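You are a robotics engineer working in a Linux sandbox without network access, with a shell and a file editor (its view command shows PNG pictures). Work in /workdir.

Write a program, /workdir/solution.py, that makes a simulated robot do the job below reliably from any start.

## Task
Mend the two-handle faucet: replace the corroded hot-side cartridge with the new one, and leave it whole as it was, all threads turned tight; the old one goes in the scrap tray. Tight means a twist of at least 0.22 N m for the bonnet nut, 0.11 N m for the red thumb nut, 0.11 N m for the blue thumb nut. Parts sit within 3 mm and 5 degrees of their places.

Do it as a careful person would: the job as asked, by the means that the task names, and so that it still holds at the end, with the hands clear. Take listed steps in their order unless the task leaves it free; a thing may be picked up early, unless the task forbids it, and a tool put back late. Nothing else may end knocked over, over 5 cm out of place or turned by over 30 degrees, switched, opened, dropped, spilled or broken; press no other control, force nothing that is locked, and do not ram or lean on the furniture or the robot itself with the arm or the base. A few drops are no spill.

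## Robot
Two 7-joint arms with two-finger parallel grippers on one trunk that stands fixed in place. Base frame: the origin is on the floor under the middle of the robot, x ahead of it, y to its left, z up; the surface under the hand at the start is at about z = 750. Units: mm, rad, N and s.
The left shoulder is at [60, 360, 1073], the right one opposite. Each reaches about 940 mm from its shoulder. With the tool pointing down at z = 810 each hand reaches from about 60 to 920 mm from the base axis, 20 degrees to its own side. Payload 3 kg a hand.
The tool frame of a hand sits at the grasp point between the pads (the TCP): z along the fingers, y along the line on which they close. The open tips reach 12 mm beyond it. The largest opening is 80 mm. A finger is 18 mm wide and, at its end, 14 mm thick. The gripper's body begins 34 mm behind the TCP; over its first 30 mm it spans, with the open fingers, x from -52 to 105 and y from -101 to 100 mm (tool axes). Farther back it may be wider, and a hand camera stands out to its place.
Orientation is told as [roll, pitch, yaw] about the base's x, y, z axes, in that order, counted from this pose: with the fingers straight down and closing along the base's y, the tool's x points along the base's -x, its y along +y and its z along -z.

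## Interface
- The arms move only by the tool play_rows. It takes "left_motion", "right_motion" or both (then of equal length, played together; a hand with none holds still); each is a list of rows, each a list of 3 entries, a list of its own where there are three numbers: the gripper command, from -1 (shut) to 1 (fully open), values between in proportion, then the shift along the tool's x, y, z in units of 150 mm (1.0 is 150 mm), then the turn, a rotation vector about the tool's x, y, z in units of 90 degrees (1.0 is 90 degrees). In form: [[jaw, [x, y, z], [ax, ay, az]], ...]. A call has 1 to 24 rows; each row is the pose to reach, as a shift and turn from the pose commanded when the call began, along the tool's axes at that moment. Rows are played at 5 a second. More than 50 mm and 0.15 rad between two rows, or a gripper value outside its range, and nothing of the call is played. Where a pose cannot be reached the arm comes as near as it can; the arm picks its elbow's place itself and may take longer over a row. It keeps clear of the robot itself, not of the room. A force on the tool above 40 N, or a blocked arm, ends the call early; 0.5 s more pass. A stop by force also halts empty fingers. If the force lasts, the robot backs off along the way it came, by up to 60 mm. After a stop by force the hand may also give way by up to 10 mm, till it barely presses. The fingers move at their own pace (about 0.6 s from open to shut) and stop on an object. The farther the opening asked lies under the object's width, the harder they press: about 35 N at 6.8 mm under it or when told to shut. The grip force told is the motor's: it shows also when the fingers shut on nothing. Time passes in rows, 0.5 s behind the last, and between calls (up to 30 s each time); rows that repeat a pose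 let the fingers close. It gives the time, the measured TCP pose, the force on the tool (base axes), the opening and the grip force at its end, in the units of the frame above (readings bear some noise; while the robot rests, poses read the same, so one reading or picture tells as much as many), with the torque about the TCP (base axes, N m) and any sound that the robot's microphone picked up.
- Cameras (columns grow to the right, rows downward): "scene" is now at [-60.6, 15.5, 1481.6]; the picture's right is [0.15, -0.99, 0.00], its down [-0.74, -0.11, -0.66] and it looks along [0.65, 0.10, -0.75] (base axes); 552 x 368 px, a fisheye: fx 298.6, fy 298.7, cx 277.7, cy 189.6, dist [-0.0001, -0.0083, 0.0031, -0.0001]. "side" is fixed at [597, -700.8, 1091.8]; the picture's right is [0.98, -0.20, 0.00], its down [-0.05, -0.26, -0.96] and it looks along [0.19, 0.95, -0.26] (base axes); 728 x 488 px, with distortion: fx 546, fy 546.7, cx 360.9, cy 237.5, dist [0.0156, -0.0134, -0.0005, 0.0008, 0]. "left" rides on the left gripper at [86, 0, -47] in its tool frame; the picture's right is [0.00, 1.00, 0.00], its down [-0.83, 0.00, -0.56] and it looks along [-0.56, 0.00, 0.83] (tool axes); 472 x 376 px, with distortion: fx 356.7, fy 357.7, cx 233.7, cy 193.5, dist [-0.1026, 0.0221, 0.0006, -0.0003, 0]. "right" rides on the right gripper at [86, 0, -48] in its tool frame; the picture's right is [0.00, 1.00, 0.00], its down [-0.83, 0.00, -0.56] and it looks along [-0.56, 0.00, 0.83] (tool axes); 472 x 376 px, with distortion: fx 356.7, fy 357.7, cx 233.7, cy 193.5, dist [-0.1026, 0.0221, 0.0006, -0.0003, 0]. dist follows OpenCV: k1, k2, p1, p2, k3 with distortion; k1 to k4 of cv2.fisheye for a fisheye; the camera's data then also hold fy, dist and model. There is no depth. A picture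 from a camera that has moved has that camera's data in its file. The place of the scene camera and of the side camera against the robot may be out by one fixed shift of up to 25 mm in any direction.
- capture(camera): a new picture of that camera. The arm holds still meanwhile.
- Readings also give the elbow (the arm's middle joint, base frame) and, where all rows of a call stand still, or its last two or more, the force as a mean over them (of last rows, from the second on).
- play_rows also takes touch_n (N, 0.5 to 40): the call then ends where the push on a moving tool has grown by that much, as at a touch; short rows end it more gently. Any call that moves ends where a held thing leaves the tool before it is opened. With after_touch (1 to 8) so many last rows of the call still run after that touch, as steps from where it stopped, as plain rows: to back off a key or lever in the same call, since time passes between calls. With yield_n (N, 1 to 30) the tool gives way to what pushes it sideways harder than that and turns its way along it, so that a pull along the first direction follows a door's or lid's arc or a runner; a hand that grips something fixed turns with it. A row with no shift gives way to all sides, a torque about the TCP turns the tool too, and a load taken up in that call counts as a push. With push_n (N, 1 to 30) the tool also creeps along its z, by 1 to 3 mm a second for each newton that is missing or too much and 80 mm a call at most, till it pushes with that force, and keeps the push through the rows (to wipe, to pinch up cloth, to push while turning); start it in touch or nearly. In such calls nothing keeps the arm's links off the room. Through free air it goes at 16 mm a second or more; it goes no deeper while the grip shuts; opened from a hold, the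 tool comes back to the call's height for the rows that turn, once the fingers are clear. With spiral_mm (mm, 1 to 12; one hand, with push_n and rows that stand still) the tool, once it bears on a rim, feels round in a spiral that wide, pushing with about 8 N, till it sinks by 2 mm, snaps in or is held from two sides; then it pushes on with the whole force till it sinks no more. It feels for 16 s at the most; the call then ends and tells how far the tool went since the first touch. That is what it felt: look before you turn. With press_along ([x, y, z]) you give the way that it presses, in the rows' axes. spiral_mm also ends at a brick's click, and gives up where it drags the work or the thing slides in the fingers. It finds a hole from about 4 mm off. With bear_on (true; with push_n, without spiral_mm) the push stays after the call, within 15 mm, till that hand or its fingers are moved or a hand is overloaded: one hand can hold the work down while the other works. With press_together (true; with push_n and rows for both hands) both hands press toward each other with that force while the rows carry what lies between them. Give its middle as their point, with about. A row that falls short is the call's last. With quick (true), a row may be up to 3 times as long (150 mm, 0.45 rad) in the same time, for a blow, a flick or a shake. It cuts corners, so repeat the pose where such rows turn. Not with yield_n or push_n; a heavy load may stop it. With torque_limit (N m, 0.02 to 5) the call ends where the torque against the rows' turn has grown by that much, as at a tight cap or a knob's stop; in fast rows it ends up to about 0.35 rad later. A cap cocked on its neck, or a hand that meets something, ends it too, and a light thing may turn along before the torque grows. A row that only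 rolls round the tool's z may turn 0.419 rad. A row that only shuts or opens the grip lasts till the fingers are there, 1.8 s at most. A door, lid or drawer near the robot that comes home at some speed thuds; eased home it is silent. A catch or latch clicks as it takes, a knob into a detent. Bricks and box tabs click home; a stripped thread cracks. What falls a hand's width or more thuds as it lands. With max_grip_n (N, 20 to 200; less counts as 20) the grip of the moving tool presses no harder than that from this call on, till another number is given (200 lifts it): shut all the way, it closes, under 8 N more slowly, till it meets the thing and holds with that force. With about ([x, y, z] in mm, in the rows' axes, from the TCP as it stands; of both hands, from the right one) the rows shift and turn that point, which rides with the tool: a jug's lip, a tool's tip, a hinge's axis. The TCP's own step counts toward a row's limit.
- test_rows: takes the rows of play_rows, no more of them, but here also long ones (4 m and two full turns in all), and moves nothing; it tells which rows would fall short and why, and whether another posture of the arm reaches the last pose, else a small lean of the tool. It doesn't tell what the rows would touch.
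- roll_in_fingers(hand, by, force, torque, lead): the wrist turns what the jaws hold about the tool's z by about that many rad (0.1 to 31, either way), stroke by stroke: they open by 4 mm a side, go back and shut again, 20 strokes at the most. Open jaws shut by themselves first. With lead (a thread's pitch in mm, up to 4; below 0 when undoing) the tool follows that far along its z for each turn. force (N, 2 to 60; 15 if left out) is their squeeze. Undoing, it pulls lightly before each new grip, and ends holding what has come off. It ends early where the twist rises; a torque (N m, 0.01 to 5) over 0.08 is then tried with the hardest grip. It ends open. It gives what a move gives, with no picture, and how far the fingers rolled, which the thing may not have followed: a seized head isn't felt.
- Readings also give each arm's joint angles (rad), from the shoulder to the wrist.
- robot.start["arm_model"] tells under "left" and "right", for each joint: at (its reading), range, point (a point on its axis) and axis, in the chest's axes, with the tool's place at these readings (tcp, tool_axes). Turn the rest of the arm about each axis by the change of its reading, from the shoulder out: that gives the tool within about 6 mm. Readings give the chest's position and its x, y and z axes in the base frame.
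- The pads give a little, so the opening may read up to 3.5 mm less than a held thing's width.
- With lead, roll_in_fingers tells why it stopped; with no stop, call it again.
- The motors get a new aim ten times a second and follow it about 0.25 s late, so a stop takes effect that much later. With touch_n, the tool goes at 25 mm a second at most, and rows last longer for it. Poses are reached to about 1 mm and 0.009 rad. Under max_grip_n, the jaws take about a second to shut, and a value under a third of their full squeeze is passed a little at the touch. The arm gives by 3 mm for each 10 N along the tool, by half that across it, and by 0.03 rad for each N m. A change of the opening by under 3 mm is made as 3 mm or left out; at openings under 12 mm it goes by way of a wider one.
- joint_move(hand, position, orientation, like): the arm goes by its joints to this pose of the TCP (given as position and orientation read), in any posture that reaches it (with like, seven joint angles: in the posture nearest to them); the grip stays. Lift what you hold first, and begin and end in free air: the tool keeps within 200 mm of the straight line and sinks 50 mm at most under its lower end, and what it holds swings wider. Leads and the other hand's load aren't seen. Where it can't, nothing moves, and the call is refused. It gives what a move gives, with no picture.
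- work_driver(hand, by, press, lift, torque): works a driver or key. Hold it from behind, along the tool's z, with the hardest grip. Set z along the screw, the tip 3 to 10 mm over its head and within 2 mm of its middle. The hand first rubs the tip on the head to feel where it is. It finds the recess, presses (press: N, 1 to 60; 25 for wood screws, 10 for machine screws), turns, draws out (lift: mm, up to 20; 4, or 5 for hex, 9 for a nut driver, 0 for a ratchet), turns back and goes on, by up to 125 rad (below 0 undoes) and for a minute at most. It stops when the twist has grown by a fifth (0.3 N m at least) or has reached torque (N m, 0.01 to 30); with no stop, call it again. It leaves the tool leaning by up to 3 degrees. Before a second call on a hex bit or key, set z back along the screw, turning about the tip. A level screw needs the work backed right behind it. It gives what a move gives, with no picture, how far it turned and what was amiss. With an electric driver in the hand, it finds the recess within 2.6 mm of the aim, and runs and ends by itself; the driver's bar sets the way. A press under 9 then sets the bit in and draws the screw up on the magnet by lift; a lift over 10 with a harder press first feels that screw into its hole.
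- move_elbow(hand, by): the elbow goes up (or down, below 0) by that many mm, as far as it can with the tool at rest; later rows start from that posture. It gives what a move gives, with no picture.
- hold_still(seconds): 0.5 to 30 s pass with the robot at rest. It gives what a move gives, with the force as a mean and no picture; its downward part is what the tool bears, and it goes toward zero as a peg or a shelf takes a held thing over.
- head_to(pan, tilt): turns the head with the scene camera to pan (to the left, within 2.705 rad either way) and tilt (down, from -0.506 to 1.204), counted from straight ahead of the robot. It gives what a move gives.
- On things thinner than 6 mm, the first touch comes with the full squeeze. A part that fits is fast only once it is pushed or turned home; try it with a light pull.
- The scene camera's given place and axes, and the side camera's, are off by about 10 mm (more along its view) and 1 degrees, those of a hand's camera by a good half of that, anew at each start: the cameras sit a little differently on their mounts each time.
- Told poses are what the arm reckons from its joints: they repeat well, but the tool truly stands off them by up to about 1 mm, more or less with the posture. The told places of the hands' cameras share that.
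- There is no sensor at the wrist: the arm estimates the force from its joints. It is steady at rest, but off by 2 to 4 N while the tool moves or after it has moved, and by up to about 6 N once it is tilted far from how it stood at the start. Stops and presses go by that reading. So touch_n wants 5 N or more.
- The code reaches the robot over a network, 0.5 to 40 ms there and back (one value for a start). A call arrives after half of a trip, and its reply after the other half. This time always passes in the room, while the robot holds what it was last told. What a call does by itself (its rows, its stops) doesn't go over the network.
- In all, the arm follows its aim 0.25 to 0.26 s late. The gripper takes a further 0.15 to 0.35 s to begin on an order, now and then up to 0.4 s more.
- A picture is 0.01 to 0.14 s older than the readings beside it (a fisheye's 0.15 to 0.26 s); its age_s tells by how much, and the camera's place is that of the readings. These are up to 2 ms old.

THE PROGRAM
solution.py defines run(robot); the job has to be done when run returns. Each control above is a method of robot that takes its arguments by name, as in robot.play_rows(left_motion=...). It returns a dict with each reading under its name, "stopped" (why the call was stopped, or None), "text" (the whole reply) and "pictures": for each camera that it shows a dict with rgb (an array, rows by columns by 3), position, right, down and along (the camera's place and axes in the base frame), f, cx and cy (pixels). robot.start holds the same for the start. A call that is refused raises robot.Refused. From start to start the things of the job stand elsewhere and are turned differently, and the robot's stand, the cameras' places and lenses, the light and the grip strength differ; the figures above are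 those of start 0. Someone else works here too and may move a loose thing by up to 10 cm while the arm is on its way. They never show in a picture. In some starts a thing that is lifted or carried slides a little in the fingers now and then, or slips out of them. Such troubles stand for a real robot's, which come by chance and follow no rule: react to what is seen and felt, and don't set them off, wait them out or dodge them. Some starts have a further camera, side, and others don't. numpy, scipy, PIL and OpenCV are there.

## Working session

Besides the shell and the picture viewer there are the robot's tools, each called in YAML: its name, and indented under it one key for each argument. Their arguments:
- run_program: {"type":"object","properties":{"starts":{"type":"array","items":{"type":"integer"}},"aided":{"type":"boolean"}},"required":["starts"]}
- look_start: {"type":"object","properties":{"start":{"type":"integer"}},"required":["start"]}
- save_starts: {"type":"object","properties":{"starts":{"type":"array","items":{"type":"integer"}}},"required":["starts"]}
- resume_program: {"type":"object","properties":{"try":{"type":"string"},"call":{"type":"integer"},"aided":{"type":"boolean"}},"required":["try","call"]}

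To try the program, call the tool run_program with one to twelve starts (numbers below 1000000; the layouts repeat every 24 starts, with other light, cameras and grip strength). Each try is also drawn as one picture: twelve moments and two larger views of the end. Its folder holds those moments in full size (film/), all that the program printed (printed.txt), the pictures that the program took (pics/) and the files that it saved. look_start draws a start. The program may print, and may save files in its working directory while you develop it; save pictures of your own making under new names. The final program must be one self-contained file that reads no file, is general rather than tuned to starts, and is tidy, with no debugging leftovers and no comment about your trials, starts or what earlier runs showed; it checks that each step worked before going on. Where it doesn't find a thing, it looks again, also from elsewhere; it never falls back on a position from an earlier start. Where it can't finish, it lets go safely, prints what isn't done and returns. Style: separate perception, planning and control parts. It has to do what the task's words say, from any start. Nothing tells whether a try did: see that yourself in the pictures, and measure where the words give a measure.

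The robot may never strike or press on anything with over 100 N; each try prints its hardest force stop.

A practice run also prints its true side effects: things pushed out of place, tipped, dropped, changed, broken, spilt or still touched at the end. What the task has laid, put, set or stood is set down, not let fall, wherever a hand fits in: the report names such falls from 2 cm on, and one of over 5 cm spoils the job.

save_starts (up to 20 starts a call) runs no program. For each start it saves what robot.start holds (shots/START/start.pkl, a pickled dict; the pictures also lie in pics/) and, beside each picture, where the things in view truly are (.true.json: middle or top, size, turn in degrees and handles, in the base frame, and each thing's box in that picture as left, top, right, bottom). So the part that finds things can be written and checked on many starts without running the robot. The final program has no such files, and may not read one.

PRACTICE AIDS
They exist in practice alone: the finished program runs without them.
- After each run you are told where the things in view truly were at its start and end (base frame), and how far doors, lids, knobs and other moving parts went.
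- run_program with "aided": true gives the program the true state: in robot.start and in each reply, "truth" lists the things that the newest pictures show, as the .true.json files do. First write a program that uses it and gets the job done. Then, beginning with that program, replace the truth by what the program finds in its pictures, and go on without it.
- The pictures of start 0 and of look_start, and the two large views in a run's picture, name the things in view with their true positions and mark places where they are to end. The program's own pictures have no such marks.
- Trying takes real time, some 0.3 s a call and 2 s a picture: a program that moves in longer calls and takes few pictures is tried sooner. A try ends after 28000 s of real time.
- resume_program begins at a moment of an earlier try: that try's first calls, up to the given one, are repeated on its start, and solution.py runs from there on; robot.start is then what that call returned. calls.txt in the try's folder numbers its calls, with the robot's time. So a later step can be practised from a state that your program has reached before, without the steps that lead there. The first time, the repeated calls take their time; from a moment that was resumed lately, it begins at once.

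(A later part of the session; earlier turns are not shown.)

```bash
cd /workdir && cat src/5_job.py; cat dev/hook.py dev/build.sh dev/lg.sh dev/tools.py
```

```text
# ======================================================================================
# The job
# ======================================================================================

ATTEMPTS = 4
FOUND = 0.45        # the least edge support at which a shape counts as found


class Job:
    def __init__(self, robot):
        self.robot = robot
        self.left, self.right = Arm(robot, "left"), Arm(robot, "right")
        self.bench = Bench()
        self.yaws = {}      # the hand's yaw with which each part was last set down
        self.hang = 0.0     # how far the held part's foot lies under the hand's point

    def steps(self):
        return [
            ("find the faucet", self.find_faucet),
            ("take off the red thumb nut", lambda: self.take_off(RED_NUT)),
            ("take off the handle", lambda: self.take_off(HANDLE)),
            ("take off the trim cover", lambda: self.take_off(COVER)),
            ("take off the bonnet nut", lambda: self.take_off(BONNET)),
            ("take out the old cartridge", lambda: self.take_off(OLD_CARTRIDGE)),
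            ("put the old cartridge in the scrap tray", self.scrap_old_cartridge),
            ("fit the new cartridge", lambda: self.put_on(NEW_CARTRIDGE, SOCKET)),
            ("fit and tighten the bonnet nut", lambda: self.put_on(BONNET, NEW_CARTRIDGE)),
            ("fit the trim cover", lambda: self.put_on(COVER, BONNET)),
            ("fit the handle", lambda: self.put_on(HANDLE, COVER)),
            ("fit and tighten the red thumb nut", lambda: self.put_on(RED_NUT, HANDLE)),
            ("check the height of the hot side", self.check_height),
            ("make sure that the blue thumb nut is tight", self.tighten_blue_nut),
        ]

    # ---- finding things ----

    def travel(self, arm, pose):
        arm.travel(pose, self.bench.travel_height(arm.held))

    def view_of(self, arm, target, yaw, tilt=0.0, higher=0.0):
        z = max(self.bench.travel_height(arm.held), target[2] + 65) + higher
        self.travel(arm, replace(viewpoint(target, yaw, tilt, z), lead=arm.pose.lead))
        return arm.look()

    def views_around(self, arm, place, tilt=0.0):
        """Wider views of the place and of what is around it."""
        yaw = arm.pose.yaw if tilt else arm.facing(place)
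        for forward, aside in ((0, 0), (-90, 0), (0, 100), (0, -100), (70, 0)):
            target = place + forward * heading(0) + aside * heading(90)
            try:
                yield self.view_of(arm, target, yaw, tilt, higher=70)
            except Dropped:
                raise
            except Trouble:
                yield arm.look()

    def calibrate(self, arm, shape, foot):
        """Views the thing from all round. Gives the calibration, yet to be finished."""
        calibration = Calibration(shape, foot)
        arm.set_opening(80)
        for roll, higher, aside in ((10, 55, 40), (10, 55, -40), (100, 55, 0), (100, 4, 0),
                                    (-80, 4, 0), (-80, 55, 0), (-170, 20, 0)):
            yaw = arm.facing(foot, roll)
            point = at_height(calibration.foot, self.bench.travel_height() + higher)
            self.travel(arm, Pose(point + aside * heading(yaw + 90), yaw))
            calibration.add(arm.look())
            arm.mount = calibration.mount
        if len(calibration.sightings) < 6:
            raise Trouble(f"the {arm.side} camera has lost sight of what it is calibrated on")
        return calibration

    def finish_calibration(self, arm, calibration, foot_height):
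        if calibration.finish(foot_height) > 1.2:
            raise Trouble(f"the views of the {arm.side} camera disagree")
        arm.mount = calibration.mount

    def first_views(self):
        for arm in (self.left, self.right):
            yield View(self.robot.start["pictures"][arm.side], arm.mount)
        for y in (200, 0, 400):
            self.travel(self.left, Pose(np.array([520.0, y, self.bench.table + 330]), 0.0))
            yield self.left.look()

    def find_faucet(self):
        arm, bench = self.left, self.bench
        self.rest(self.right)
        sights = (spot_thumb_nut(view, RED_NUT, bench.table) for view in self.first_views())
        foot = next((foot for foot in sights if foot is not None), None)
        if foot is None:
            raise Trouble("the red thumb nut is nowhere to be seen")
        calibration = self.calibrate(arm, RED_NUT.shape, foot)
        bench.table = self.feel_top(calibration.foot) - FAUCET_HEIGHT
        self.finish_calibration(arm, calibration, bench.table + RED_NUT.level)
        bench.hot = calibration.foot
        bench.left = heading(90)
        for view in self.views_around(arm, bench.cold + 80 * bench.left):
            blue = spot_thumb_nut(view, BLUE_NUT, bench.table)
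            if blue is not None and abs(np.linalg.norm(bench.hot - blue) - HANDLES_APART) < 8:
                bench.left = heading(bearing(bench.hot - blue))
                break
        else:
            raise Trouble("the cold side is nowhere to be seen")
        bench.places[NEW_CARTRIDGE] = self.find_vessel(arm, DISH, bench.hot + 135 * bench.left)

    def feel_top(self, foot):
        """The height of the red thumb nut's top, felt with the shut fingers."""
        arm, top = self.left, self.bench.table + FAUCET_HEIGHT
        arm.set_opening(0)
        self.travel(arm, Pose(at_height(foot, top + 26), arm.pose.yaw))
        heights = []
        for _ in range(ATTEMPTS):
            if not arm.feel(arm.pose.at(top - 10)):
                heights.append(arm.tcp[2] - 12.3)
            arm.go(arm.pose.moved(6 * UP))
            if len(heights) > 1 and abs(heights[-1] - heights[-2]) < 0.7:
                return np.mean(heights[-2:])
        raise Trouble("the top of the red thumb nut cannot be felt")

    def find_vessel(self, arm, vessel, guess):
        guess = at_height(guess, self.bench.table)
        for view in self.views_around(arm, guess):
            place, whole = spot_vessel(view, vessel, self.bench.table)
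            if place is not None and not whole:
                view = self.view_of(arm, place, arm.pose.yaw, higher=70)
                place, whole = spot_vessel(view, vessel, self.bench.table)
            if whole:
                self.bench.places[vessel] = place
                return place
        raise Trouble(f"the {vessel.name} is nowhere to be seen")

    def find(self, arm, name, shape, guess, yaw, tilt):
        """The foot of the shape, from a view right over it."""
        for _ in range(ATTEMPTS):
            view = self.view_of(arm, guess + shape.height * UP, yaw, tilt)
            foot, support = best_match(view, shape, guess, 8)
            if support > FOUND:
                return foot
            for view in self.views_around(arm, guess, tilt):
                foot, support = best_match(view, shape, guess, 140)
                if support > FOUND:
                    break
            else:
                break
            guess = foot
        raise Trouble(f"the {name} is nowhere to be seen")

    def find_hot_side(self, top, yaw, tilt):
        """Finds the hot side's axis anew, by the part that is topmost on it."""
        self.bench.hot = self.find(self.left, top.name, top.fitted, self.bench.seat(top), yaw, tilt)
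        return self.bench.hot

    # ---- handling ----

    def work_yaw(self, part):
        """The yaw of the left hand for this part at the faucet."""
        along = bearing(self.bench.left)
        return along + {BONNET: 25, COVER: 0, OLD_CARTRIDGE: -180, NEW_CARTRIDGE: -180}.get(part, -90)

    def stroke_range(self, arm, part):
        if part.tilt:
            return self.work_yaw(part) - 30, self.work_yaw(part) + 30
        return arm.yaw_range(self.bench.seat(part))

    def close_on(self, arm, part, foot, yaw, force=LIGHT_GRIP):
        """Goes down round the part and grips it. Gives whether the part is held."""
        goal = Pose(foot + part.grip * UP, yaw, part.tilt)
        above = foot[2] + part.shape.height + 16
        if np.linalg.norm((arm.pose.point - goal.point)[:2]) > 5 or abs(arm.pose.yaw - yaw) > 1:
            self.travel(arm, goal.at(max(above, arm.pose.point[2])))
        arm.go(goal.at(above), step=25)
        arm.trim()
        if not arm.feel(goal) and not arm.feel(goal, TOUCH + 2):
            if arm.point[2] > goal.point[2] + 2:
                return False
            arm.go(arm.pose.moved(0.7 * UP))
        if not arm.grip(part, force):
            arm.open(part.opening)
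            return False
        lead = arm.pose.lead + (foot - arm.point) @ heading(yaw)
        arm.pose = replace(arm.pose.moved(lead * heading(yaw)), lead=lead)
        self.hang = arm.point[2] - foot[2]
        return True

    def pick_up(self, arm, part):
        """Finds a part that stands loose, and lifts it."""
        bench = self.bench
        for _ in range(ATTEMPTS):
            arm.set_opening(part.opening)
            foot = bench.places[part]
            liked = self.yaws.get(part, self.work_yaw(part)) if arm is self.left else 0.0
            low, high = (30, 150) if part.tilt else arm.yaw_range(foot)
            yaw = bench.grasp_yaw(part, foot, liked, low, high)
            foot = bench.places[part] = self.find(arm, part.name, part.shape, foot, yaw, part.tilt)
            yaw = bench.grasp_yaw(part, foot, liked, low, high)
            self.travel(arm, Pose(foot + (part.shape.height + 38) * UP, yaw, part.tilt))
            foot, support = best_match(arm.look(), part.shape, foot, 6)
            if support > 0.8 * FOUND and self.close_on(arm, part, foot, yaw):
                arm.go(arm.pose.moved(20 * UP), step=10)
                return
        raise Trouble(f"the {part.name} cannot be picked up")

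    def set_down(self, arm, part, foot, yaw):
        """Lowers the held part until it stands, and lets go."""
        pose = Pose(foot + (self.hang + 14) * UP, yaw, part.tilt, arm.pose.lead)
        self.travel(arm, pose)
        low = pose.moved(-20 * UP)
        if arm.feel(low) or (arm.point[2] > low.point[2] + 8 and arm.feel(low, TOUCH + 2)):
            raise Trouble(f"there is nothing under the {part.name}")
        self.bench.places[part], self.yaws[part] = at_height(arm.point, foot[2]), yaw
        self.let_go(arm, part)

    def let_go(self, arm, part):
        arm.open(part.opening)
        arm.go(arm.pose.moved((part.shape.height - self.hang + 20) * UP), step=20)
        arm.pose = replace(arm.pose.moved(-arm.pose.lead * heading(arm.pose.yaw)), lead=0.0)

    def regrip(self, arm, part, yaw, force=LIGHT_GRIP):
        """Opens the fingers, swings back to this yaw and takes the nut again."""
        arm.open(part.opening - 3)
        arm.go(Pose(at_height(self.bench.seat(part), arm.pose.point[2]), yaw, part.tilt))
        if not arm.grip(part, force):
            raise Trouble(f"the {part.name} is not between the fingers")

    def unscrew(self, arm, part):
        low, high = self.stroke_range(arm, part)
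        turned = 0.0
        for _ in range(int((part.turns + 2) * 360 / (high - low))):
            start = arm.pose.yaw
            follows = turned > 0 or arm.stroke(high, part.pitch)
            if turned:
                arm.turn(high, part.pitch)
            turned += (high - start) * follows
            if turned > (part.turns - 0.05) * 360 and arm.pulls_free():
                return
            self.regrip(arm, part, low, LIGHT_GRIP if follows else FIRM_GRIP)
        raise Trouble(f"the {part.name} does not come off")

    def screw_on(self, arm, part):
        low, high = self.stroke_range(arm, part)
        arm.go(arm.pose.moved(-0.7 * UP))
        turned = 0.0
        while turned < (part.turns + 1.5) * 360:
            start = arm.pose.yaw
            if arm.stroke(low, part.pitch):
                turned += start - low
            elif turned > (part.turns - 0.4) * 360:
                return self.tighten(arm, part)
            else:
                raise Trouble(f"the {part.name} jams on its thread")
            self.regrip(arm, part, high)
        raise Trouble(f"the {part.name} does not take on its thread")

    def tighten(self, arm, part):
        """Turns the nut on until a firm grip slips round it, which takes well over the twist asked."""
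        high = self.stroke_range(arm, part)[1]
        for _ in range(3 * ATTEMPTS):
            self.regrip(arm, part, high, FIRM_GRIP)
            if not arm.stroke(high - 60, 0.0):
                return
        raise Trouble(f"the {part.name} does not get tight")

    def insert(self, arm, part, below):
        """Lowers the held part over the stem, or into the socket, until it bears."""
        bench = self.bench
        yaw = self.stroke_range(arm, part)[1] if part is RED_NUT else self.work_yaw(part)
        axis = self.find_hot_side(below, yaw, part.tilt)
        pose = Pose(axis, yaw, part.tilt, arm.pose.lead)
        base = bench.table + self.hang
        seated = base + part.level + part.pitch * part.turns
        self.travel(arm, pose.at(arm.pose.point[2]))
        arm.go(pose.at(base + (SOCKET_RIM if below is SOCKET else STEM_TIP) + 6), step=20)
        arm.trim()
        if part.level < STEM_SHOULDER and below is not SOCKET and arm.feel(pose.at(base + STEM_SHOULDER + 3)):
            arm.trim()
        for attempt in range(ATTEMPTS):
            arm.feel(arm.pose.at(seated - 5), TOUCH + 2 * min(attempt, 1))
            if arm.point[2] < seated + 1.5:
                return
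            if attempt:
                arm.spiral_in()
        raise Trouble(f"the {part.name} does not go home")

    # ---- the steps ----

    def take_off(self, part):
        arm, bench = self.left, self.bench
        yaw = self.stroke_range(arm, part)[0] if part is RED_NUT else self.work_yaw(part)
        arm.set_opening(part.opening)
        for _ in range(ATTEMPTS):
            foot = self.find_hot_side(part, yaw, part.tilt)
            if self.close_on(arm, part, foot, yaw, FIRM_GRIP if part.pitch else LIGHT_GRIP):
                break
        else:
            raise Trouble(f"the {part.name} cannot be gripped")
        if part.pitch:
            self.unscrew(arm, part)
        elif not arm.pulls_free():
            raise Trouble(f"the {part.name} is stuck")
        arm.go(arm.pose.at(bench.travel_height(part)), step=12)
        yaw = bearing(bench.left) if part.tilt else self.work_yaw(part)
        lefts = range(-200, -300, -10) if part is OLD_CARTRIDGE else range(40, 260, 10)
        self.set_down(arm, part, bench.free_spot(part, yaw, lefts), yaw)

    def scrap_old_cartridge(self):
        arm, bench, part = self.right, self.bench, OLD_CARTRIDGE
        self.rest(self.left)
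        calibration = self.calibrate(arm, part.shape, bench.places[part])
        self.finish_calibration(arm, calibration, bench.table)
        self.find_vessel(arm, TRAY, bench.cold - 140 * bench.left + 30 * bench.front)
        self.pick_up(arm, part)
        floor = self.find_vessel(arm, TRAY, bench.places[TRAY])
        self.set_down(arm, part, floor, arm.pose.yaw)
        self.find(arm, part.name, part.shape, floor, arm.pose.yaw, 0.0)
        self.rest(arm)

    def put_on(self, part, below):
        arm = self.left
        self.pick_up(arm, part)
        self.insert(arm, part, below)
        del self.bench.places[part]
        if part.pitch:
            self.screw_on(arm, part)
        self.let_go(arm, part)

    def check_height(self):
        self.find_hot_side(RED_NUT, self.left.pose.yaw, 0.0)
        if abs(self.feel_top(self.bench.hot) - self.bench.table - FAUCET_HEIGHT) > 1.5:
            raise Trouble("the red thumb nut stands at another height than before")

    def tighten_blue_nut(self):
        bench, part = self.bench, BLUE_NUT
        arm, other = (self.left, self.right) if bench.cold[1] > 0 else (self.right, self.left)
        self.rest(other)
        arm.set_opening(part.opening)
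        yaw = arm.facing(bench.cold) + 30
        foot = self.find(arm, part.name, part.shape, bench.seat(part), yaw, 0.0)
        if not self.close_on(arm, part, foot, yaw, FIRM_GRIP):
            raise Trouble(f"the {part.name} cannot be gripped")
        if arm.stroke(yaw - 60, 0.0):
            raise Trouble(f"the {part.name} does not get tight")
        self.let_go(arm, part)

    def rest(self, arm):
        """Takes the hand up and back, out of the way."""
        self.travel(arm, Pose(np.array([430.0, 460.0 * arm.outward, self.bench.table + 340]), 0.0))


def run(robot):
    job = Job(robot)
    steps = job.steps()
    for done, (_, step) in enumerate(steps):
        try:
            step()
        except (Trouble, robot.Refused) as trouble:
            print(f"Stopped: {trouble}. Not done: " + "; ".join(name for name, _ in steps[done:]) + ".")
            break
    else:
        print("The faucet is mended and the old cartridge is in the scrap tray.")
    for arm in (job.left, job.right):
        job.rest(arm)


# ---------------- development hook ----------------
import pickle as _pk, time as _time, traceback as _tb, functools as _ft, json as _json
np.set_printoptions(precision=1, suppress=True, linewidth=200)
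_S = dict(n=0, t=0.0, calls=0, truth={}, depth=0, job=None)
_T0 = _time.time()
def _log(*a): print(f"{_S['t']:6.1f} #{_S['calls']}", *a, flush=True)
def _key(t): return t['name'] + ('' if t['name'] not in ('trim cover', 'faucet handle') else '*' if _cold(t) else '')
def _cold(t):
    b = _S['truth'].get('blue thumb nut')
    return b is not None and np.hypot(t['centre'][0] - b[0], t['centre'][1] - b[1]) < 8
_WATCH = ('two-handle', 'new cart', 'corroded', 'trim', 'faucet handle', 'bonnet', 'red th', 'blue th', 'scrap', 'spares')
def _truth(r, quiet=False):
    out = []
    for t in sorted(r.get('truth') or [], key=lambda t: not t['name'].startswith('blue')):
        if t['name'].startswith(_WATCH) and 'centre' in t:
            v = (*t['centre'], t['yaw'], t.get('tilt') or 0); k = _key(t); o = _S['truth'].get(k)
            if o is None or max(abs(a - b) for a, b in zip(o, v)) >= 2:
                _S['truth'][k] = v; out.append(f"{k[:9]}({v[0]:.0f},{v[1]:.0f},{v[2]:.0f} y{v[3]:.0f} t{v[4]:.0f})")
    if out and not quiet: _log('   T', ' '.join(out))
class _Robot:
    def __init__(s, r): s._r = r; s.start = r.start; s.Refused = r.Refused; _truth(r.start)
    def __getattr__(s, name):
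        f = getattr(s._r, name)
        def g(**k):
            r = f(**k); _S['calls'] += 1; _S['t'] = r.get('clock', _S['t']); _S['last'] = r
            ex = [l[:260] for l in r['text'].split('\n') if l and not l.startswith(('left_', 'right_', 'chest', 'head', 'clock', 'stops so far'))
                  and 'as much as was asked' not in l and 'joints allow' not in l and name != 'capture']
            if ex: _log('   !', name, *ex)
            if name == 'capture':
                _S['n'] += 1; j = _S['job']; a = j.left if k['camera'] == 'left' else j.right
                _pk.dump(dict(pic=r['pictures'][k['camera']], mount=a.mount, tcp=a.tcp, axes=a.axes, gap=a.gap, held=a.held and a.held.name, truth=r.get('truth'), t=_S['t']), open(f"p{_S['n']:03d}.pkl", 'wb'))
                _truth(r)
            elif _S['job'] and (_S['job'].left.held or _S['job'].right.held) and not _S.get('hush'): _truth(r)
            return r
        return g
def _fmt(x):
    if isinstance(x, (Part, Vessel)): return x.name
    if isinstance(x, Arm): return x.side[0].upper()
    if isinstance(x, Shape): return f"S{len(x.pieces)}{x.colour}"
    if isinstance(x, (float, np.floating)): return f"{x:.2f}"
    if isinstance(x, tuple): return '(' + ','.join(map(_fmt, x)) + ')'
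    if isinstance(x, Pose): return f"P{x.point}y{x.yaw:.0f}"
    if isinstance(x, (View, Calibration, Job)): return ''
    return str(x)
def _trace(owner, name, extra=None, hush=False):
    f = getattr(owner, name) if not isinstance(owner, dict) else owner[name]
    @_ft.wraps(f)
    def g(*a, **k):
        old = _S.get('hush'); _S['hush'] = old or hush
        try: r = f(*a, **k)
        except Trouble as e: _log('  X', name, type(e).__name__, e); raise
        finally: _S['hush'] = old
        _log('  ', name, ' '.join(map(_fmt, a)), '->', _fmt(r), extra(*a) if extra else '')
        if hush: _truth(_S['last'])
        return r
    if isinstance(owner, dict): owner[name] = g
    else: setattr(owner, name, g)
def _st(a):
    r = _S['last']; return f"pt={a.point} e={a.point-a.pose.point} lead={a.pose.lead:.1f} gap={a.gap} F={np.array(r[a.side+'_ft_force'])} Mz={r[a.side+'_moment'][2]}"
_trace(globals(), 'best_match', lambda *a: f"p{_S['n']}")
_trace(globals(), 'spot_vessel')
_trace(Calibration, 'finish', lambda c, z: f"mount={c.mount[:3]} {np.degrees(c.mount[3:])} foot={c.foot}")
for _n in ('feel', 'pulls_free', 'spiral_in'): _trace(Arm, _n, lambda a, *r: _st(a), hush=True)
_trace(Arm, 'stroke', lambda a, *r: _st(a), hush=True)
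for _n in ('close_on', 'set_down', 'insert'): _trace(Job, _n, lambda j, a, *r: _st(a) + f" hang={getattr(j,'hang',0):.1f}")
_trace(Job, 'feel_top')
_steps = Job.steps
def _logged_steps(self):
    _S['job'] = self
    def wrap(n, f):
        def g(): _log('STEP', n, f"rt={_time.time()-_T0:.0f}"); f()
        return g
    return [(n, wrap(n, f)) for n, f in _steps(self)]
Job.steps = _logged_steps
_run = run
def run(robot):
    try: _run(_Robot(robot))
    except Exception: _tb.print_exc(); print(_tb.format_exc())
    _log('END', f"rt={_time.time()-_T0:.0f}"); print(' ' * 2500)
cd /workdir; cat src/[1-9]_*.py > solution.py; [ "$1" = final ] || cat dev/hook.py >> solution.py; python3 -m py_compile solution.py && wc -l solution.py
# usage: lg.sh run start  -> filtered log
sed -E 's/ ?(left|right) joints allow a turn[^]]*\]//' /workdir/runs/$1_start$2/printed.txt | grep -vE '^ *$|! play_rows *$|^ +(File|~|job|self|arm|try|raise)|Traceback' | sed -E 's/ +/ /g' | cut -c1-${3:-200}
import pickle,glob,os,sys,time
for f in sorted(glob.glob('/workdir/src/[1-9]_*.py')): exec(open(f).read())
np.set_printoptions(precision=2,suppress=True,linewidth=200)
def load(f): return pickle.load(open(f,'rb'))
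def draw(view,shape,foot,size=330,label=''):
    P,N=outline(view,shape,foot); px=view.project(foot+P); c=(px.max(0)+px.min(0))/2; sc=size/(np.ptp(px,axis=0).max()+30)
    M=np.array([[-sc,0,size/2+c[0]*sc],[0,-sc,size/2+c[1]*sc]])
    rgb=view.picture['rgb']; g=np.clip(rgb*(100/max(rgb.mean(),30)),0,255).astype(np.uint8)
    im=cv2.warpAffine(np.ascontiguousarray(g[:,:,::-1]),M,(size,size),flags=cv2.INTER_CUBIC)
    for p in px[::2]: cv2.circle(im,tuple(np.round((M@[*p,1])*4).astype(int)),3,(255,0,255),-1,cv2.LINE_AA,2)
    cv2.putText(im,label,(3,14),0,0.45,(0,255,255),1); return im
def sheet(ims,cols,out):
    ims=list(ims)
    while len(ims)%cols: ims.append(ims[0]*0)
    cv2.imwrite(out,np.vstack([np.hstack(ims[i:i+cols]) for i in range(0,len(ims),cols)]))
```

```bash
cd /workdir && ls; ls runs | tail -20; ls runs/013_start17 | head -30; bash dev/lg.sh 013 17 220 | head -150
```

```text
__pycache__
dev
pics
runs
shots
solution.py
src
start0
tab.py
011_start11
011_start16
011_start22
011_start3
011_start5
011_start7
011_start9
012_start7
013_start1
013_start11
013_start13
013_start14
013_start17
013_start2
013_start20
013_start22
013_start4
013_start5
013_start6
013_start8
calls.txt
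film
film.png
p001.pkl
p002.pkl
p003.pkl
p004.pkl
p005.pkl
p006.pkl
p007.pkl
p008.pkl
p009.pkl
p010.pkl
p011.pkl
p012.pkl
p013.pkl
p014.pkl
p015.pkl
p016.pkl
p017.pkl
p018.pkl
p019.pkl
p020.pkl
p021.pkl
p022.pkl
p023.pkl
p024.pkl
p025.pkl
p026.pkl
p027.pkl
 0.0 #0 T blue thum(773,-42,874 y-90 t0) two-handl(730,60,816 y-90 t0) new cartr(754,308,790 y11 t0) trim cove(773,162,818 y-90 t0) faucet ha(773,162,852 y-90 t0) trim cove(773,-42,818 y-90 t0) faucet ha(773,-42,852 y-90
 0.0 #0 STEP find the faucet rt=0
 2.0 #1 best_match S1red [777.8 160. 866. ] 8 -> ([785.3 159.4 866. ],0.81) p0
 2.0 #1 best_match S2 [785.3 159.4 839. ] 3 -> ([784.9 159.3 839. ],0.72) p0
 4.0 #3 best_match S1red [785.3 159.4 866. ] 30 -> ([776.5 160.3 866. ],0.82) p1
 5.3 #5 best_match S1red [776.5 160.3 866. ] 30 -> ([776.5 163.5 866. ],0.89) p2
 7.8 #8 best_match S1red [773.6 162.2 866. ] 30 -> ([773.7 163.7 866. ],0.97) p3
 8.9 #10 best_match S1red [772.9 163. 866. ] 10 -> ([772.9 163.7 866. ],0.96) p4
 11.9 #13 best_match S1red [772.8 163.1 866. ] 10 -> ([773.6 163.2 866. ],0.87) p5
 13.7 #16 best_match S1red [773.1 163.1 866. ] 10 -> ([773. 162.7 866. ],0.94) p6
 16.0 #19 best_match S1red [773.1 163. 866. ] 10 -> ([772.9 162.9 866. ],0.92) p7
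 19.7 #21 feel L P[773. 163. 873.]y-185 -> False pt=[772.7 163.2 894.9] e=[-0.3 0.2 0. ] lead=0.0 gap=0.0 F=[-2. -1.4 2.9] Mz=0.05
 21.9 #23 feel L P[773. 163. 873.]y-185 -> False pt=[772.9 162.6 894.8] e=[-0.1 -0.4 0. ] lead=0.0 gap=0.0 F=[-1.9 -0.7 3. ] Mz=-0.01
 22.7 #24 feel_top [773. 163. 866.] -> 882.55 
 22.7 #24 finish 865.55 -> 0.39 mount=[-0.6 -3.7 5.9] [0. 0.4 0.4] foot=[773.1 163. 865.5]
 27.1 #28 best_match S1blue [773.9 -40.9 865.5] 8 -> ([773.9 -40.9 865.5],0.85) p8
 27.1 #28 best_match S2 [773.9 -40.9 838.5] 3 -> ([773.9 -41.1 838.5],0.78) p8
 29.2 #30 spot_vessel spares dish 749.55 -> ([751.1 308.9 753.5],True) 
 29.2 #30 STEP take off the red thumb nut rt=103
 33.1 #33 best_match S1red [773.1 163. 865.5] 8 -> ([772.5 162.5 865.5],0.91) p10
 36.3 #35 feel L P[772.5 162.5 879.5]y-185 -> True pt=[772.1 162.8 879.3] e=[-0.4 0.3 -0.2] lead=0.0 gap=36.0 F=[-2. -2.7 0.5] Mz=0.07
 37.8 #36 close_on L red thumb nut [772.5 162.5 865.5] -185.44 30.00 -> True pt=[772.5 162.2 880.5] e=[-0.4 -0.3 1. ] lead=-0.4 gap=21.3 F=[-0.3 -3.1 0.6] Mz=-0.1 hang=15.0
 44.1 #42 stroke L 84.51 1.00 -> True pt=[772.9 162.5 881.1] e=[-0. 0. 0.8] lead=-0.4 gap=21.3 F=[-2.7 -0.4 3. ] Mz=0.08
 44.1 #42 T red thumb(773,162,875 y-180 t0)
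 52.3 #46 T red thumb(773,162,876 y92 t0)
 60.7 #50 T red thumb(773,162,877 y3 t0)
 69.5 #54 T red thumb(773,162,877 y-86 t0)
 70.9 #56 pulls_free L -> False pt=[772.8 162.6 882.6] e=[0.3 0.1 0.1] lead=0.0 gap=21.3 F=[-0.7 -1.7 -0.6] Mz=-0.05
 79.6 #60 T red thumb(773,161,878 y-175 t0)
 81.0 #62 pulls_free L -> True pt=[772.3 162.1 889.8] e=[-0.2 -0.4 0.5] lead=0.0 gap=21.3 F=[-1.5 -1.9 -2.5] Mz=-0.2
 81.0 #62 T red thumb(773,161,884 y-176 t0)
 82.0 #63 T red thumb(772,161,904 y-176 t0)
 83.6 #64 T red thumb(772,162,904 y101 t0)
 85.8 #65 T red thumb(592,200,903 y101 t0)
 87.9 #66 T red thumb(591,200,774 y101 t0)
 90.0 #67 feel L P[592.4 201.9 758.5]y0 -> False pt=[592.1 200.5 763.8] e=[-0.3 -1.4 0. ] lead=0.0 gap=21.3 F=[-1.6 -1. 0.5] Mz=0.07
 90.0 #67 T red thumb(592,200,759 y101 t0)
 92.1 #69 set_down L red thumb nut [592.4 201.9 749.5] 0.22 -> None pt=[591.4 201.3 785.9] e=[-1. -0.6 0.1] lead=0.0 gap=36.3 F=[-1.6 -1.7 -0.8] Mz=-0.16 hang=15.0
 92.1 #69 STEP take off the handle rt=383
 95.0 #72 T corroded (773,162,838 y-90 t0)
 95.0 #72 best_match S2white [772.5 162.5 838.5] 8 -> ([773.5 163.3 838.5],0.79) p11
 98.6 #74 feel L P[773.5 163.3 859.5]y0 -> True pt=[772.8 163. 859.9] e=[-0.7 -0.3 0.3] lead=0.0 gap=58.2 F=[-0.9 -2.6 2.2] Mz=0.01
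 99.8 #75 close_on L handle [773.5 163.3 838.5] 0.22 20.00 -> True pt=[773.5 163.1 859.7] e=[-0.8 -0.2 0.2] lead=0.8 gap=43.8 F=[-1.5 -2.1 2.2] Mz=0.06 hang=21.2
 101.3 #77 pulls_free L -> True pt=[773.6 162.9 865.1] e=[-0.7 -0.4 -0.4] lead=0.8 gap=43.8 F=[-1.1 -1.8 -2.2] Mz=-0.11
 101.3 #77 T faucet ha(773,162,858 y-90 t0)
 102.8 #78 T faucet ha(773,162,908 y-90 t0)
 105.0 #79 T faucet ha(654,201,908 y-90 t0)
 107.1 #80 T faucet ha(652,201,778 y-90 t0)
 109.2 #81 feel L P[653.3 202.9 764.7]y0 -> False pt=[653.8 201.7 770.9] e=[ 0.5 -1.2 0. ] lead=0.8 gap=43.8 F=[-0.6 -1.7 1.4] Mz=0.08
 109.2 #81 T faucet ha(653,201,764 y-90 t0)
 111.1 #83 set_down L handle [653.3 202.9 749.5] 0.22 -> None pt=[652.4 202.1 795.9] e=[-0.1 -0.8 -0.3] lead=0.0 gap=57.9 F=[-1.5 -1.8 -0.4] Mz=-0.12 hang=21.2
 111.1 #83 STEP take off the trim cover rt=443
 115.5 #87 best_match S4 [773.5 163.3 801.5] 8 -> ([772.7 163.8 801.5],0.70) p12
 121.8 #90 feel L P[772.7 163.8 823.5]y90 -> True pt=[772.7 163.6 823.2] e=[ 0.1 -0.2 -0.3] lead=0.0 gap=63.9 F=[-2.6 -1. 1.7] Mz=0.25
 123.1 #91 close_on L trim cover [772.7 163.8 801.5] 90.22 20.00 -> True pt=[772.7 163.8 823.3] e=[ 0.1 -0.3 -0.2] lead=0.3 gap=48.6 F=[-2.7 -1.1 1.8] Mz=0.25 hang=21.8
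 124.5 #93 pulls_free L -> True pt=[772.1 164.2 829. ] e=[-0.5 0.1 -0.5] lead=0.3 gap=48.6 F=[-1.9 -2.3 -1.9] Mz=-0.03
 124.5 #93 T trim cove(772,162,824 y-90 t0)
 126.7 #94 T trim cove(773,162,911 y-90 t0)
 128.4 #95 T trim cove(592,262,911 y-90 t0)
 129.8 #96 T trim cove(593,262,780 y-90 t0)
 131.8 #97 feel L P[592.3 263.1 765.3]y90 -> False pt=[592.8 263.1 771.5] e=[ 0.5 -0. 0. ] lead=0.3 gap=48.6 F=[-2.4 -1.3 2.9] Mz=0.2
 131.8 #97 T trim cove(593,261,767 y-90 t0)
 133.8 #99 set_down L trim cover [592.3 263.1 749.5] 90.22 -> None pt=[592. 263. 802.9] e=[-0.3 0.2 -0.1] lead=0.0 gap=63.6 F=[ 0. -1.7 0.3] Mz=0.01 hang=21.8
 133.8 #99 STEP take off the bonnet nut rt=507
 136.9 #102 T bonnet nu(773,162,817 y-90 t0)
 136.9 #102 best_match S3brass [772.7 163.8 807.5] 8 -> ([772.5 163.5 807.5],0.78) p13
 141.7 #105 feel L P[772.5 163.5 821. ]y115 -> True pt=[772.4 163.9 820.4] e=[-0.1 0.4 -0.6] lead=0.0 gap=49.5 F=[-1.7 -1.7 1.6] Mz=0.16
 143.0 #106 close_on L bonnet nut [772.5 163.5 807.5] 115.22 30.00 -> True pt=[772.2 163.3 820.5] e=[-0.3 -0.1 -0.5] lead=-0.0 gap=35.4 F=[-2.5 -2.4 0.8] Mz=0.11 hang=13.0
 146.7 #111 stroke L 145.22 1.50 -> True pt=[771.9 162.9 820.4] e=[-0.6 -0.5 -0.7] lead=-0.0 gap=35.4 F=[-2.9 -2.5 0.7] Mz=0.02
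 146.7 #111 T bonnet nu(773,162,818 y-60 t0)
 153.5 #115 T bonnet nu(773,162,818 y1 t0)
 160.1 #119 T bonnet nu(773,162,818 y62 t0)
 166.6 #123 T bonnet nu(773,162,818 y122 t0)
 173.3 #127 T bonnet nu(773,162,819 y-178 t0)
 180.4 #131 T bonnet nu(773,162,819 y-118 t0)
 187.4 #135 T bonnet nu(773,162,819 y-57 t0)
 194.3 #139 T bonnet nu(773,162,819 y4 t0)
 201.0 #143 T bonnet nu(773,162,820 y65 t0)
 207.7 #147 T bonnet nu(773,162,820 y124 t0)
 214.3 #151 T bonnet nu(773,162,820 y-176 t0)
 220.7 #155 T bonnet nu(773,162,820 y-116 t0)
 227.4 #159 T bonnet nu(773,162,821 y-54 t0)
 234.0 #163 T bonnet nu(773,162,821 y7 t0)
 240.6 #167 T bonnet nu(773,162,821 y67 t0)
 247.8 #171 T bonnet nu(773,162,821 y128 t0)
 254.4 #175 T bonnet nu(773,162,822 y-171 t0)
 261.4 #179 T bonnet nu(773,162,822 y-110 t0)
 268.1 #183 T bonnet nu(773,163,822 y-50 t0)
 269.6 #185 pulls_free L -> True pt=[773. 163.6 831.5] e=[ 0.5 0.1 -0.1] lead=0.0 gap=34.5 F=[-2.1 -2.3 -1.1] Mz=0.04
 269.6 #185 T bonnet nu(774,163,828 y-50 t0)
 271.5 #186 T bonnet nu(774,163,905 y-50 t0)
 273.5 #187 T bonnet nu(622,322,905 y-105 t0)
 274.9 #188 T bonnet nu(622,322,774 y-105 t0)
 276.9 #189 feel L P[621.9 322.9 756.5]y90 -> False pt=[622.5 323.4 762.3] e=[0.6 0.5 0. ] lead=0.0 gap=34.5 F=[-1.9 -2.2 0.5] Mz=0.3
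 276.9 #189 T bonnet nu(623,322,759 y-105 t0)
 279.0 #191 set_down L bonnet nut [621.9 322.9 749.5] 90.22 -> None pt=[621.7 322.2 787. ] e=[-0.2 -0.7 -0.3] lead=0.0 gap=49.5 F=[ 0.1 -1.5 -0.6] Mz=-0.04 hang=13.0
 279.0 #191 STEP take out the old cartridge rt=1037
 285.9 #194 best_match S3green [772.5 163.5 801.5] 8 -> ([772.9 162.8 801.5],0.75) p14
 291.6 #196 feel L P[772.9 162.8 849.5]y-90 -> True pt=[773.3 163.5 848.9] e=[ 0.4 0.7 -0.7] lead=0.0 gap=26.7 F=[-1.6 -0.3 2.2] Mz=-0.04
 292.8 #197 close_on L old cartridge [772.9 162.8 801.5] -89.78 20.00 -> True pt=[772.6 162.8 849.5] e=[-0.3 0.3 -0. ] lead=0.3 gap=11.7 F=[-2.7 -0.6 1.3] Mz=-0.13 hang=48.0
 294.3 #199 pulls_free L -> True pt=[772.6 163. 855.3] e=[-0.3 0.5 -0.2] lead=0.3 gap=11.4 F=[-1.5 -0.9 -1.1] Mz=-0.05
 294.3 #199 T corroded (773,162,845 y-90 t0)
 296.4 #200 T corroded (773,162,932 y-90 t0)
 298.7 #201 T corroded (594,-79,932 y-90 t0)
 300.1 #202 T corroded (594,-79,802 y-90 t0)
 302.1 #203 feel L P[593.9 -77.8 791.5]y-90 -> False pt=[594.1 -77.6 796.7] e=[0.2 0.3 0. ] lead=0.3 gap=11.4 F=[-1.6 -1.2 1.6] Mz=0.14
 302.1 #203 T corroded (594,-79,787 y-90 t0)
 304.4 #205 set_down L old cartridge [593.9 -77.8 749.5] -89.78 -> None pt=[593.3 -77.8 839.9] e=[-0.6 -0.2 -0.3] lead=0.0 gap=26.4 F=[-2.6 -2.5 -0.2] Mz=-0.04 hang=48.0
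 304.4 #205 STEP put the old cartridge in the scrap tray rt=1099
 315.6 #210 best_match S3green [594.1 -77.6 749.5] 30 -> ([599.5 -86.5 749.5],0.75) p15
 317.0 #212 best_match S3green [599.5 -86.5 749.5] 30 -> ([599.6 -86.8 749.5],0.77) p16
 320.2 #215 best_match S3green [599.9 -86.5 749.5] 30 -> ([587.5 -86.9 749.5],0.77) p17
 321.3 #217 best_match S3green [593.5 -80.5 749.5] 10 -> ([594. -79.9 749.5],0.80) p18
 324.2 #220 best_match S3green [593.5 -80.4 749.5] 10 -> ([594.2 -80.6 749.5],0.85) p19
 326.2 #223 best_match S3green [593.8 -80.5 749.5] 10 -> ([593.6 -80.1 749.5],0.83) p20
 328.6 #226 best_match S3green [593.7 -80.4 749.5] 10 -> ([593.5 -80.8 749.5],0.77) p21
 328.6 #226 finish 749.55 -> 0.40 mount=[ 6. -1.3 -2.5] [0.4 0.4 0.1] foot=[593.7 -80.5 749.5]
 333.2 #230 spot_vessel scrap tray 749.55 -> ([ 735.5 -182.4 753.5],True) 
 335.1 #232 best_match S3green [594.1 -77.6 749.5] 8 -> ([593.7 -80.7 749.5],0.76) p23
 336.9 #235 best_match S3green [593.7 -80.7 749.5] 6 -> ([593.8 -80.6 749.5],0.79) p24
 341.5 #237 feel R P[593.8 -80.6 797.5]y0 -> True pt=[593.3 -80.6 796.2] e=[-0.5 0. -1.3] lead=0.0 gap=26.7 F=[ 0.2 0.3 -0.8] Mz=0.17
 342.7 #238 close_on R old cartridge [593.8 -80.6 749.5] 0.00 -> True pt=[593.8 -80.6 796.9] e=[-0.8 0. -0.7] lead=0.8 gap=11.7 F=[ 1.5 1.8 -1.3] Mz=0.1 hang=47.3
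 343.7 #239 T corroded (594,-80,807 y-90 t0)
 345.2 #240 T corroded (595,-80,1001 y-90 t0)
 347.3 #241 T corroded (581,-222,1002 y-76 t0)
 347.3 #242 spot_vessel scrap tray 749.55 -> ([ 736.1 -172.9 753.5],False) 
 348.8 #243 T corroded (585,-212,1001 y-76 t0)
 348.8 #244 spot_vessel scrap tray 749.55 -> ([ 735.2 -181.8 753.5],True) 
 350.4 #245 T corroded (736,-181,931 y-76 t0)
 351.9 #246 T corroded (735,-181,804 y-76 t0)
 354.1 #247 feel R P[ 735.2 -181.8 794.9]y15 -> False pt=[ 735.4 -181.7 800.9] e=[0.1 0.1 0. ] lead=0.8 gap=11.4 F=[-0.6 1. 1.3] Mz=0.08
 354.1 #247 T corroded (736,-181,791 y-76 t0)
 356.3 #249 set_down R old cartridge [ 735.2 -181.8 753.5] 14.73 -> None pt=[ 734.3 -182.4 844.9] e=[-0.2 -0.4 -0.2] lead=0.0 gap=26.4 F=[1.2 2.3 0. ] Mz=-0.02 hang=47.3
 358.0 #252 best_match S3green [ 735.2 -181.8 753.5] 8 -> ([ 735.2 -182.5 753.5],0.77) p27
 362.3 #254 STEP fit the new cartridge rt=1246
 366.3 #257 best_match S3brass [751.1 308.9 753.5] 8 -> ([754.2 308.1 753.5],0.80) p28
 368.8 #260 best_match S3brass [754.2 308.1 753.5] 6 -> ([753.9 308.4 753.5],0.81) p29
 373.6 #262 feel L P[753.9 308.4 801.5]y-90 -> True pt=[754.1 307.6 802. ] e=[ 0.2 -0.8 0.5] lead=0.0 gap=26.4 F=[-1.1 -0.5 0.5] Mz=0.16
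 375.1 #263 close_on L new cartridge [753.9 308.4 753.5] -89.78 -> True pt=[754. 308.4 801.8] e=[ 0.1 -0.7 0.2] lead=-0.7 gap=11.4 F=[-1.1 -0.6 0.6] Mz=0.15 hang=48.2
 376.0 #264 T new cartr(754,308,810 y11 t0)
 377.4 #265 T new cartr(754,308,930 y11 t0)
 379.2 #266 T new cartr(774,213,931 y11 t0)
 379.2 #267 best_match S3brass [772.9 162.8 801.5] 8 -> ([772.6 162. 801.5],0.68) p30
 380.4 #268 T new cartr(773,161,931 y11 t0)
 382.5 #269 T new cartr(773,161,861 y11 t0)
 385.2 #270 feel L P[772.6 162. 844.8]y-90 6.00 -> False pt=[773.1 162.2 849.6] e=[0.4 0.2 0. ] lead=-0.7 gap=11.4 F=[-2.1 -1.5 1.3] Mz=0.06
 385.2 #270 T new cartr(773,162,838 y11 t0)
 385.2 #270 insert L new cartridge socket -> None pt=[773.1 162.2 849.6] e=[0.4 0.2 0. ] lead=-0.7 gap=11.4 F=[-2.1 -1.5 1.3] Mz=0.06 hang=48.2
 387.5 #272 STEP fit and tighten the bonnet nut rt=1312
 393.6 #276 best_match S2brass [622.5 323.4 749.5] 8 -> ([621.3 324.3 749.5],0.86) p31
```

```bash
cd /workdir && bash dev/lg.sh 013 17 200 | sed -n '/STEP fit and tighten the red/,$p'; echo ------; bash dev/lg.sh 013 20 200 | sed -n '/STEP fit and tighten the red/,$p'
```

```text
 664.6 #497 STEP fit and tighten the red thumb nut rt=2357
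 668.1 #500 best_match S1red [592.1 200.5 749.5] 8 -> ([592.5 202.4 749.5],0.85) p40
 670.3 #503 best_match S1red [592.5 202.4 749.5] 6 -> ([591.5 202.3 749.5],0.86) p41
 673.2 #505 feel L P[591.5 202.3 763.5]y0 -> True pt=[591.5 202.1 764.4] e=[-0. -0.2 0.8] lead=0.0 gap=37.8 F=[-2. -2. 0.4] Mz=-0.01
 674.5 #506 close_on L red thumb nut [591.5 202.3 749.5] 0.22 -> True pt=[591.5 202.1 764.4] e=[-0. -0.2 0.8] lead=0.0 gap=21.0 F=[-2.2 -2. 0.4] Mz=0.02 hang=14.8
 675.4 #507 T red thumb(591,202,778 y101 t0)
 676.7 #508 T red thumb(591,202,933 y101 t0)
 678.3 #509 T red thumb(591,201,933 y-175 t0)
 679.8 #510 T red thumb(773,159,934 y-175 t0)
 679.8 #511 best_match S2white [774.3 163.7 838.5] 8 -> ([773.6 164.9 838.5],0.80) p42
 680.6 #512 T red thumb(773,163,933 y-175 t0)
 681.8 #513 T red thumb(773,163,889 y-174 t0)
 683.1 #514 feel L P[773.6 164.9 878.4]y85 6.00 -> False pt=[773.5 165.3 888.2] e=[0.1 0.9 0. ] lead=0.0 gap=21.3 F=[-2.4 -1.6 2.3] Mz=0.06
 683.1 #514 T red thumb(774,165,883 y-174 t0)
 684.6 #515 feel L P[773.4 164.4 878.4]y85 8.00 -> False pt=[773. 164.2 883. ] e=[-0.4 -0.2 0. ] lead=0.0 gap=21.3 F=[-1. -1.9 2.3] Mz=0.05
 684.6 #515 T red thumb(773,163,877 y-174 t0)
 684.6 #515 insert L red thumb nut handle -> None pt=[773. 164.2 883. ] e=[-0.4 -0.2 0. ] lead=0.0 gap=21.3 F=[-1. -1.9 2.3] Mz=0.05 hang=14.8
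 691.5 #522 stroke L -185.29 1.00 -> True pt=[772.5 163.7 881.9] e=[-1. -0.7 0.3] lead=0.0 gap=21.3 F=[-2.6 -3.9 1.9] Mz=-0.04
 691.5 #522 T faucet ha(774,163,852 y-89 t2) red thumb(773,163,877 y-84 t0)
 703.1 #531 stroke L -185.29 1.00 -> True pt=[771.6 164. 881. ] e=[-2. -0.9 0.2] lead=0.0 gap=21.3 F=[-9.7 -3.5 1.7] Mz=0.08
 703.1 #531 T red thumb(773,163,876 y6 t0)
 715.9 #540 stroke L -185.29 1.00 -> True pt=[771.2 164.1 879.4] e=[-2.4 -0.8 -0.7] lead=0.0 gap=21.3 F=[-5.6 -3.7 0.8] Mz=-0.1
 715.9 #540 T red thumb(773,163,875 y97 t0)
 728.7 #549 stroke L -185.29 1.00 -> True pt=[771.9 164.3 878.9] e=[-1.7 -0.6 -0.4] lead=0.0 gap=21.3 F=[-8.9 -4.1 0.4] Mz=0.06
 728.7 #549 T faucet ha(774,163,852 y-89 t0) red thumb(774,163,874 y-173 t0)
 740.7 #558 stroke L -185.29 1.00 -> True pt=[774.7 164.4 878.6] e=[ 1.1 -0.5 0. ] lead=0.0 gap=21.3 F=[-0.3 -3.4 -0.9] Mz=0.13
 740.7 #558 T new cartr(774,164,838 y11 t0) red thumb(774,164,874 y163 t0)
 752.2 #567 stroke L -185.29 1.00 -> False pt=[774.2 166.5 877.9] e=[ 0.6 1.6 -0.5] lead=0.0 gap=21.3 F=[ 1.5 -1.4 -3.6] Mz=0.19
 752.2 #567 T blue thum(770,-37,874 y-91 t0) two-handl(729,65,816 y-91 t0) trim cove(775,165,818 y-90 t0) faucet ha(775,166,852 y-92 t0) trim cove(771,-37,818 y-91 t0) faucet ha(770,-37,852 y-91 t0) r
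 762.1 #576 stroke L 24.71 0.00 -> False pt=[773.6 166.3 878.6] e=[-0. 1.4 0.2] lead=0.0 gap=20.7 F=[-4.9 1.3 0.8] Mz=0.1
 764.5 #578 STEP check the height of the hot side rt=2795
 766.2 #581 best_match S1red [773.6 164.9 865.5] 8 -> ([774.1 167.4 865.5],0.93) p43
 769.7 #583 feel L P[774.1 167.4 872.5]y25 -> False pt=[774.2 166.9 894.9] e=[ 0.1 -0.5 0. ] lead=0.0 gap=0.0 F=[-1.7 -0.7 1.5] Mz=0.04
 771.9 #585 feel L P[774.1 167.4 872.5]y25 -> False pt=[774. 167.3 895. ] e=[-0.1 -0.1 0. ] lead=0.0 gap=0.0 F=[-2.5 0.5 2.1] Mz=0.04
 772.6 #586 feel_top [774.1 167.4 865.5] -> 882.65 
 772.6 #586 STEP make sure that the blue thumb nut is tight rt=2816
 781.8 #591 best_match S1blue [774.8 -36.6 865.5] 8 -> ([770.1 -39.4 865.5],0.94) p44
 784.9 #593 feel R P[770.1 -39.4 879.5]y54 -> True pt=[770.3 -38.7 880.5] e=[0.2 0.7 1. ] lead=0.0 gap=36.6 F=[ 0.2 -0.8 2.6] Mz=0.19
 786.2 #594 close_on R blue thumb nut [770.1 -39.4 865.5] 54.34 30.00 -> True pt=[769.6 -39. 880.3] e=[-0.2 0.8 0.8] lead=-0.5 gap=21.0 F=[ 1.9 2.5 -1.3] Mz=0.09 hang=14.8
 790.7 #600 stroke R -5.66 0.00 -> False pt=[769.8 -38.5 880.3] e=[-0. 1.3 0.8] lead=-0.5 gap=21.0 F=[0.2 3.7 1.3] Mz=0.31
 790.7 #600 T blue thum(770,-37,874 y-105 t0)
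The faucet is mended and the old cartridge is in the scrap tray.
 795.2 #604 ! play_rows right hand out of reach, approached as far as the arm can: row 5 (row 5: the arm is stretched; short by 26.0 mm and 0.0 rad)
<run_path>.Trouble: the right arm cannot reach that far
<run_path>.Trouble: the right arm cannot reach that far
 795.2 #604 END rt=2882
------
 651.8 #501 STEP fit and tighten the red thumb nut rt=2399
 655.0 #504 best_match S1red [594.3 200.7 750.3] 8 -> ([595.6 201.3 750.3],0.88) p41
 657.1 #507 best_match S1red [595.6 201.3 750.3] 6 -> ([595.4 200.9 750.3],0.92) p42
 659.9 #509 feel L P[595.4 200.9 764.3]y-0 -> True pt=[595.3 201. 764.9] e=[-0.1 0.1 0.6] lead=0.0 gap=35.7 F=[ 0.4 0.9 -0.8] Mz=-0.1
 661.2 #510 close_on L red thumb nut [595.4 200.9 750.3] -0.11 -> True pt=[595.4 201.9 763.9] e=[-0.1 1. -0.4] lead=0.1 gap=21.2 F=[ 0.7 -0.1 -0.1] Mz=-0.09 hang=13.6
 662.1 #511 T red thumb(595,202,779 y101 t0)
 663.4 #512 T red thumb(595,202,934 y101 t0)
 664.7 #513 T red thumb(595,202,934 y-175 t1)
 666.2 #514 T red thumb(774,159,934 y-175 t1)
 666.2 #515 best_match S2white [773.9 160.3 839.3] 8 -> ([774. 160.4 839.3],0.80) p43
 667.0 #516 T red thumb(775,161,934 y-175 t1)
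 668.1 #517 T red thumb(774,162,888 y-175 t1)
 669.8 #518 feel L P[774. 160.4 877.9]y84 6.00 -> False pt=[773.9 159.2 887.9] e=[-0.2 -2.2 0.2] lead=0.1 gap=21.2 F=[-0.3 1.6 -0.1] Mz=-0.12
 669.8 #518 T red thumb(774,159,883 y-175 t1)
 671.0 #519 feel L P[774.1 161.5 877.9]y84 8.00 -> False pt=[774.5 160.1 886.6] e=[ 0.4 -1.3 0. ] lead=0.1 gap=21.2 F=[-0.7 1.1 -1.5] Mz=-0.16
 676.0 #520 ! play_rows the left tool went since the first touch: [-1.0, 0.9, -4.7] stopped in row 3 (left hand): it sank and bears again, or is held from two sides; the commanded pose is now the meas
 676.0 #520 spiral_in L -> None pt=[773.4 161.3 881.9] e=[0. 0. 0.] lead=0.1 gap=21.2 F=[ 0.6 -1.5 0.5] Mz=0.0
 676.0 #520 T faucet ha(773,161,852 y-90 t2) red thumb(773,162,877 y-172 t0)
 677.7 #521 feel L P[773.4 161.3 877.9]y85 8.00 -> False pt=[773.4 161.3 881.8] e=[0. 0. 0.] lead=0.1 gap=21.1 F=[ 0.4 -0.7 0.5] Mz=-0.02
 677.7 #521 insert L red thumb nut handle -> None pt=[773.4 161.3 881.8] e=[0. 0. 0.] lead=0.1 gap=21.1 F=[ 0.4 -0.7 0.5] Mz=-0.02 hang=13.6
 684.5 #528 stroke L -185.62 1.00 -> True pt=[773.6 161.3 881.5] e=[ 0.1 -0. 1.2] lead=0.1 gap=21.1 F=[ 1.3 -0.6 3.7] Mz=-0.14
 684.5 #528 T red thumb(773,162,877 y-82 t0)
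 695.9 #537 stroke L -185.62 1.00 -> True pt=[774.5 161. 879.9] e=[0.5 0.6 0.3] lead=0.0 gap=21.1 F=[ 0.5 2.6 -1.5] Mz=-0.16
 695.9 #537 T red thumb(773,162,876 y8 t0)
 707.1 #546 stroke L -185.62 1.00 -> True pt=[774.2 161.1 878.9] e=[0.2 0.7 0.1] lead=0.0 gap=21.1 F=[-1.7 1.1 -1. ] Mz=0.01
 707.1 #546 T red thumb(773,162,875 y98 t0)
 718.5 #555 stroke L -185.62 1.00 -> True pt=[774.1 160.9 878.4] e=[0.1 0.5 0.3] lead=0.0 gap=21.1 F=[ 2.1 5. -0.1] Mz=0.03
 718.5 #555 T faucet ha(773,161,852 y-87 t0) red thumb(773,162,874 y-172 t0)
 729.8 #564 stroke L -185.62 1.00 -> True pt=[774.9 162.7 878.2] e=[0.9 2.3 0.9] lead=0.0 gap=21.6 F=[3.8 2.1 1.7] Mz=0.15
 729.8 #564 T blue thum(765,-40,874 y-93 t0) two-handl(727,64,816 y-93 t0) new cartr(775,163,838 y-12 t0) trim cove(775,162,818 y-93 t0) faucet ha(775,162,852 y-92 t0) trim cove(766,-39,818 y-93 t0) f
 740.6 #573 ! play_rows stopped in row 2 (left hand): the force on the tool passed its limit at 40 N (the readings are from after the stop); the commanded pose is now the measured one
 742.1 #574 X stroke Trouble stopped in row 2 (left hand): the force on the tool passed its limit at 40 N (the readings are from after the stop); the commanded pose is now the measured one
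Stopped: stopped in row 2 (left hand): the force on the tool passed its limit at 40 N (the readings are from after the stop); the commanded pose is now the measured one. Not done: fit and tighten the 
 743.3 #575 ! play_rows stopped in row 4 (left hand): the held thing left the tool; the commanded pose is now the measured one
 743.3 #575 T blue thum(767,-24,874 y-92 t0) two-handl(729,80,816 y-93 t0) new cartr(776,179,838 y-12 t0) trim cove(776,179,818 y-90 t0) faucet ha(776,178,852 y-92 t0) trim cove(767,-24,818 y-93 t0) f
<run_path>.Dropped: the red thumb nut has slipped out of the fingers
<run_path>.Dropped: the red thumb nut has slipped out of the fingers
 744.8 #576 END rt=2861
```

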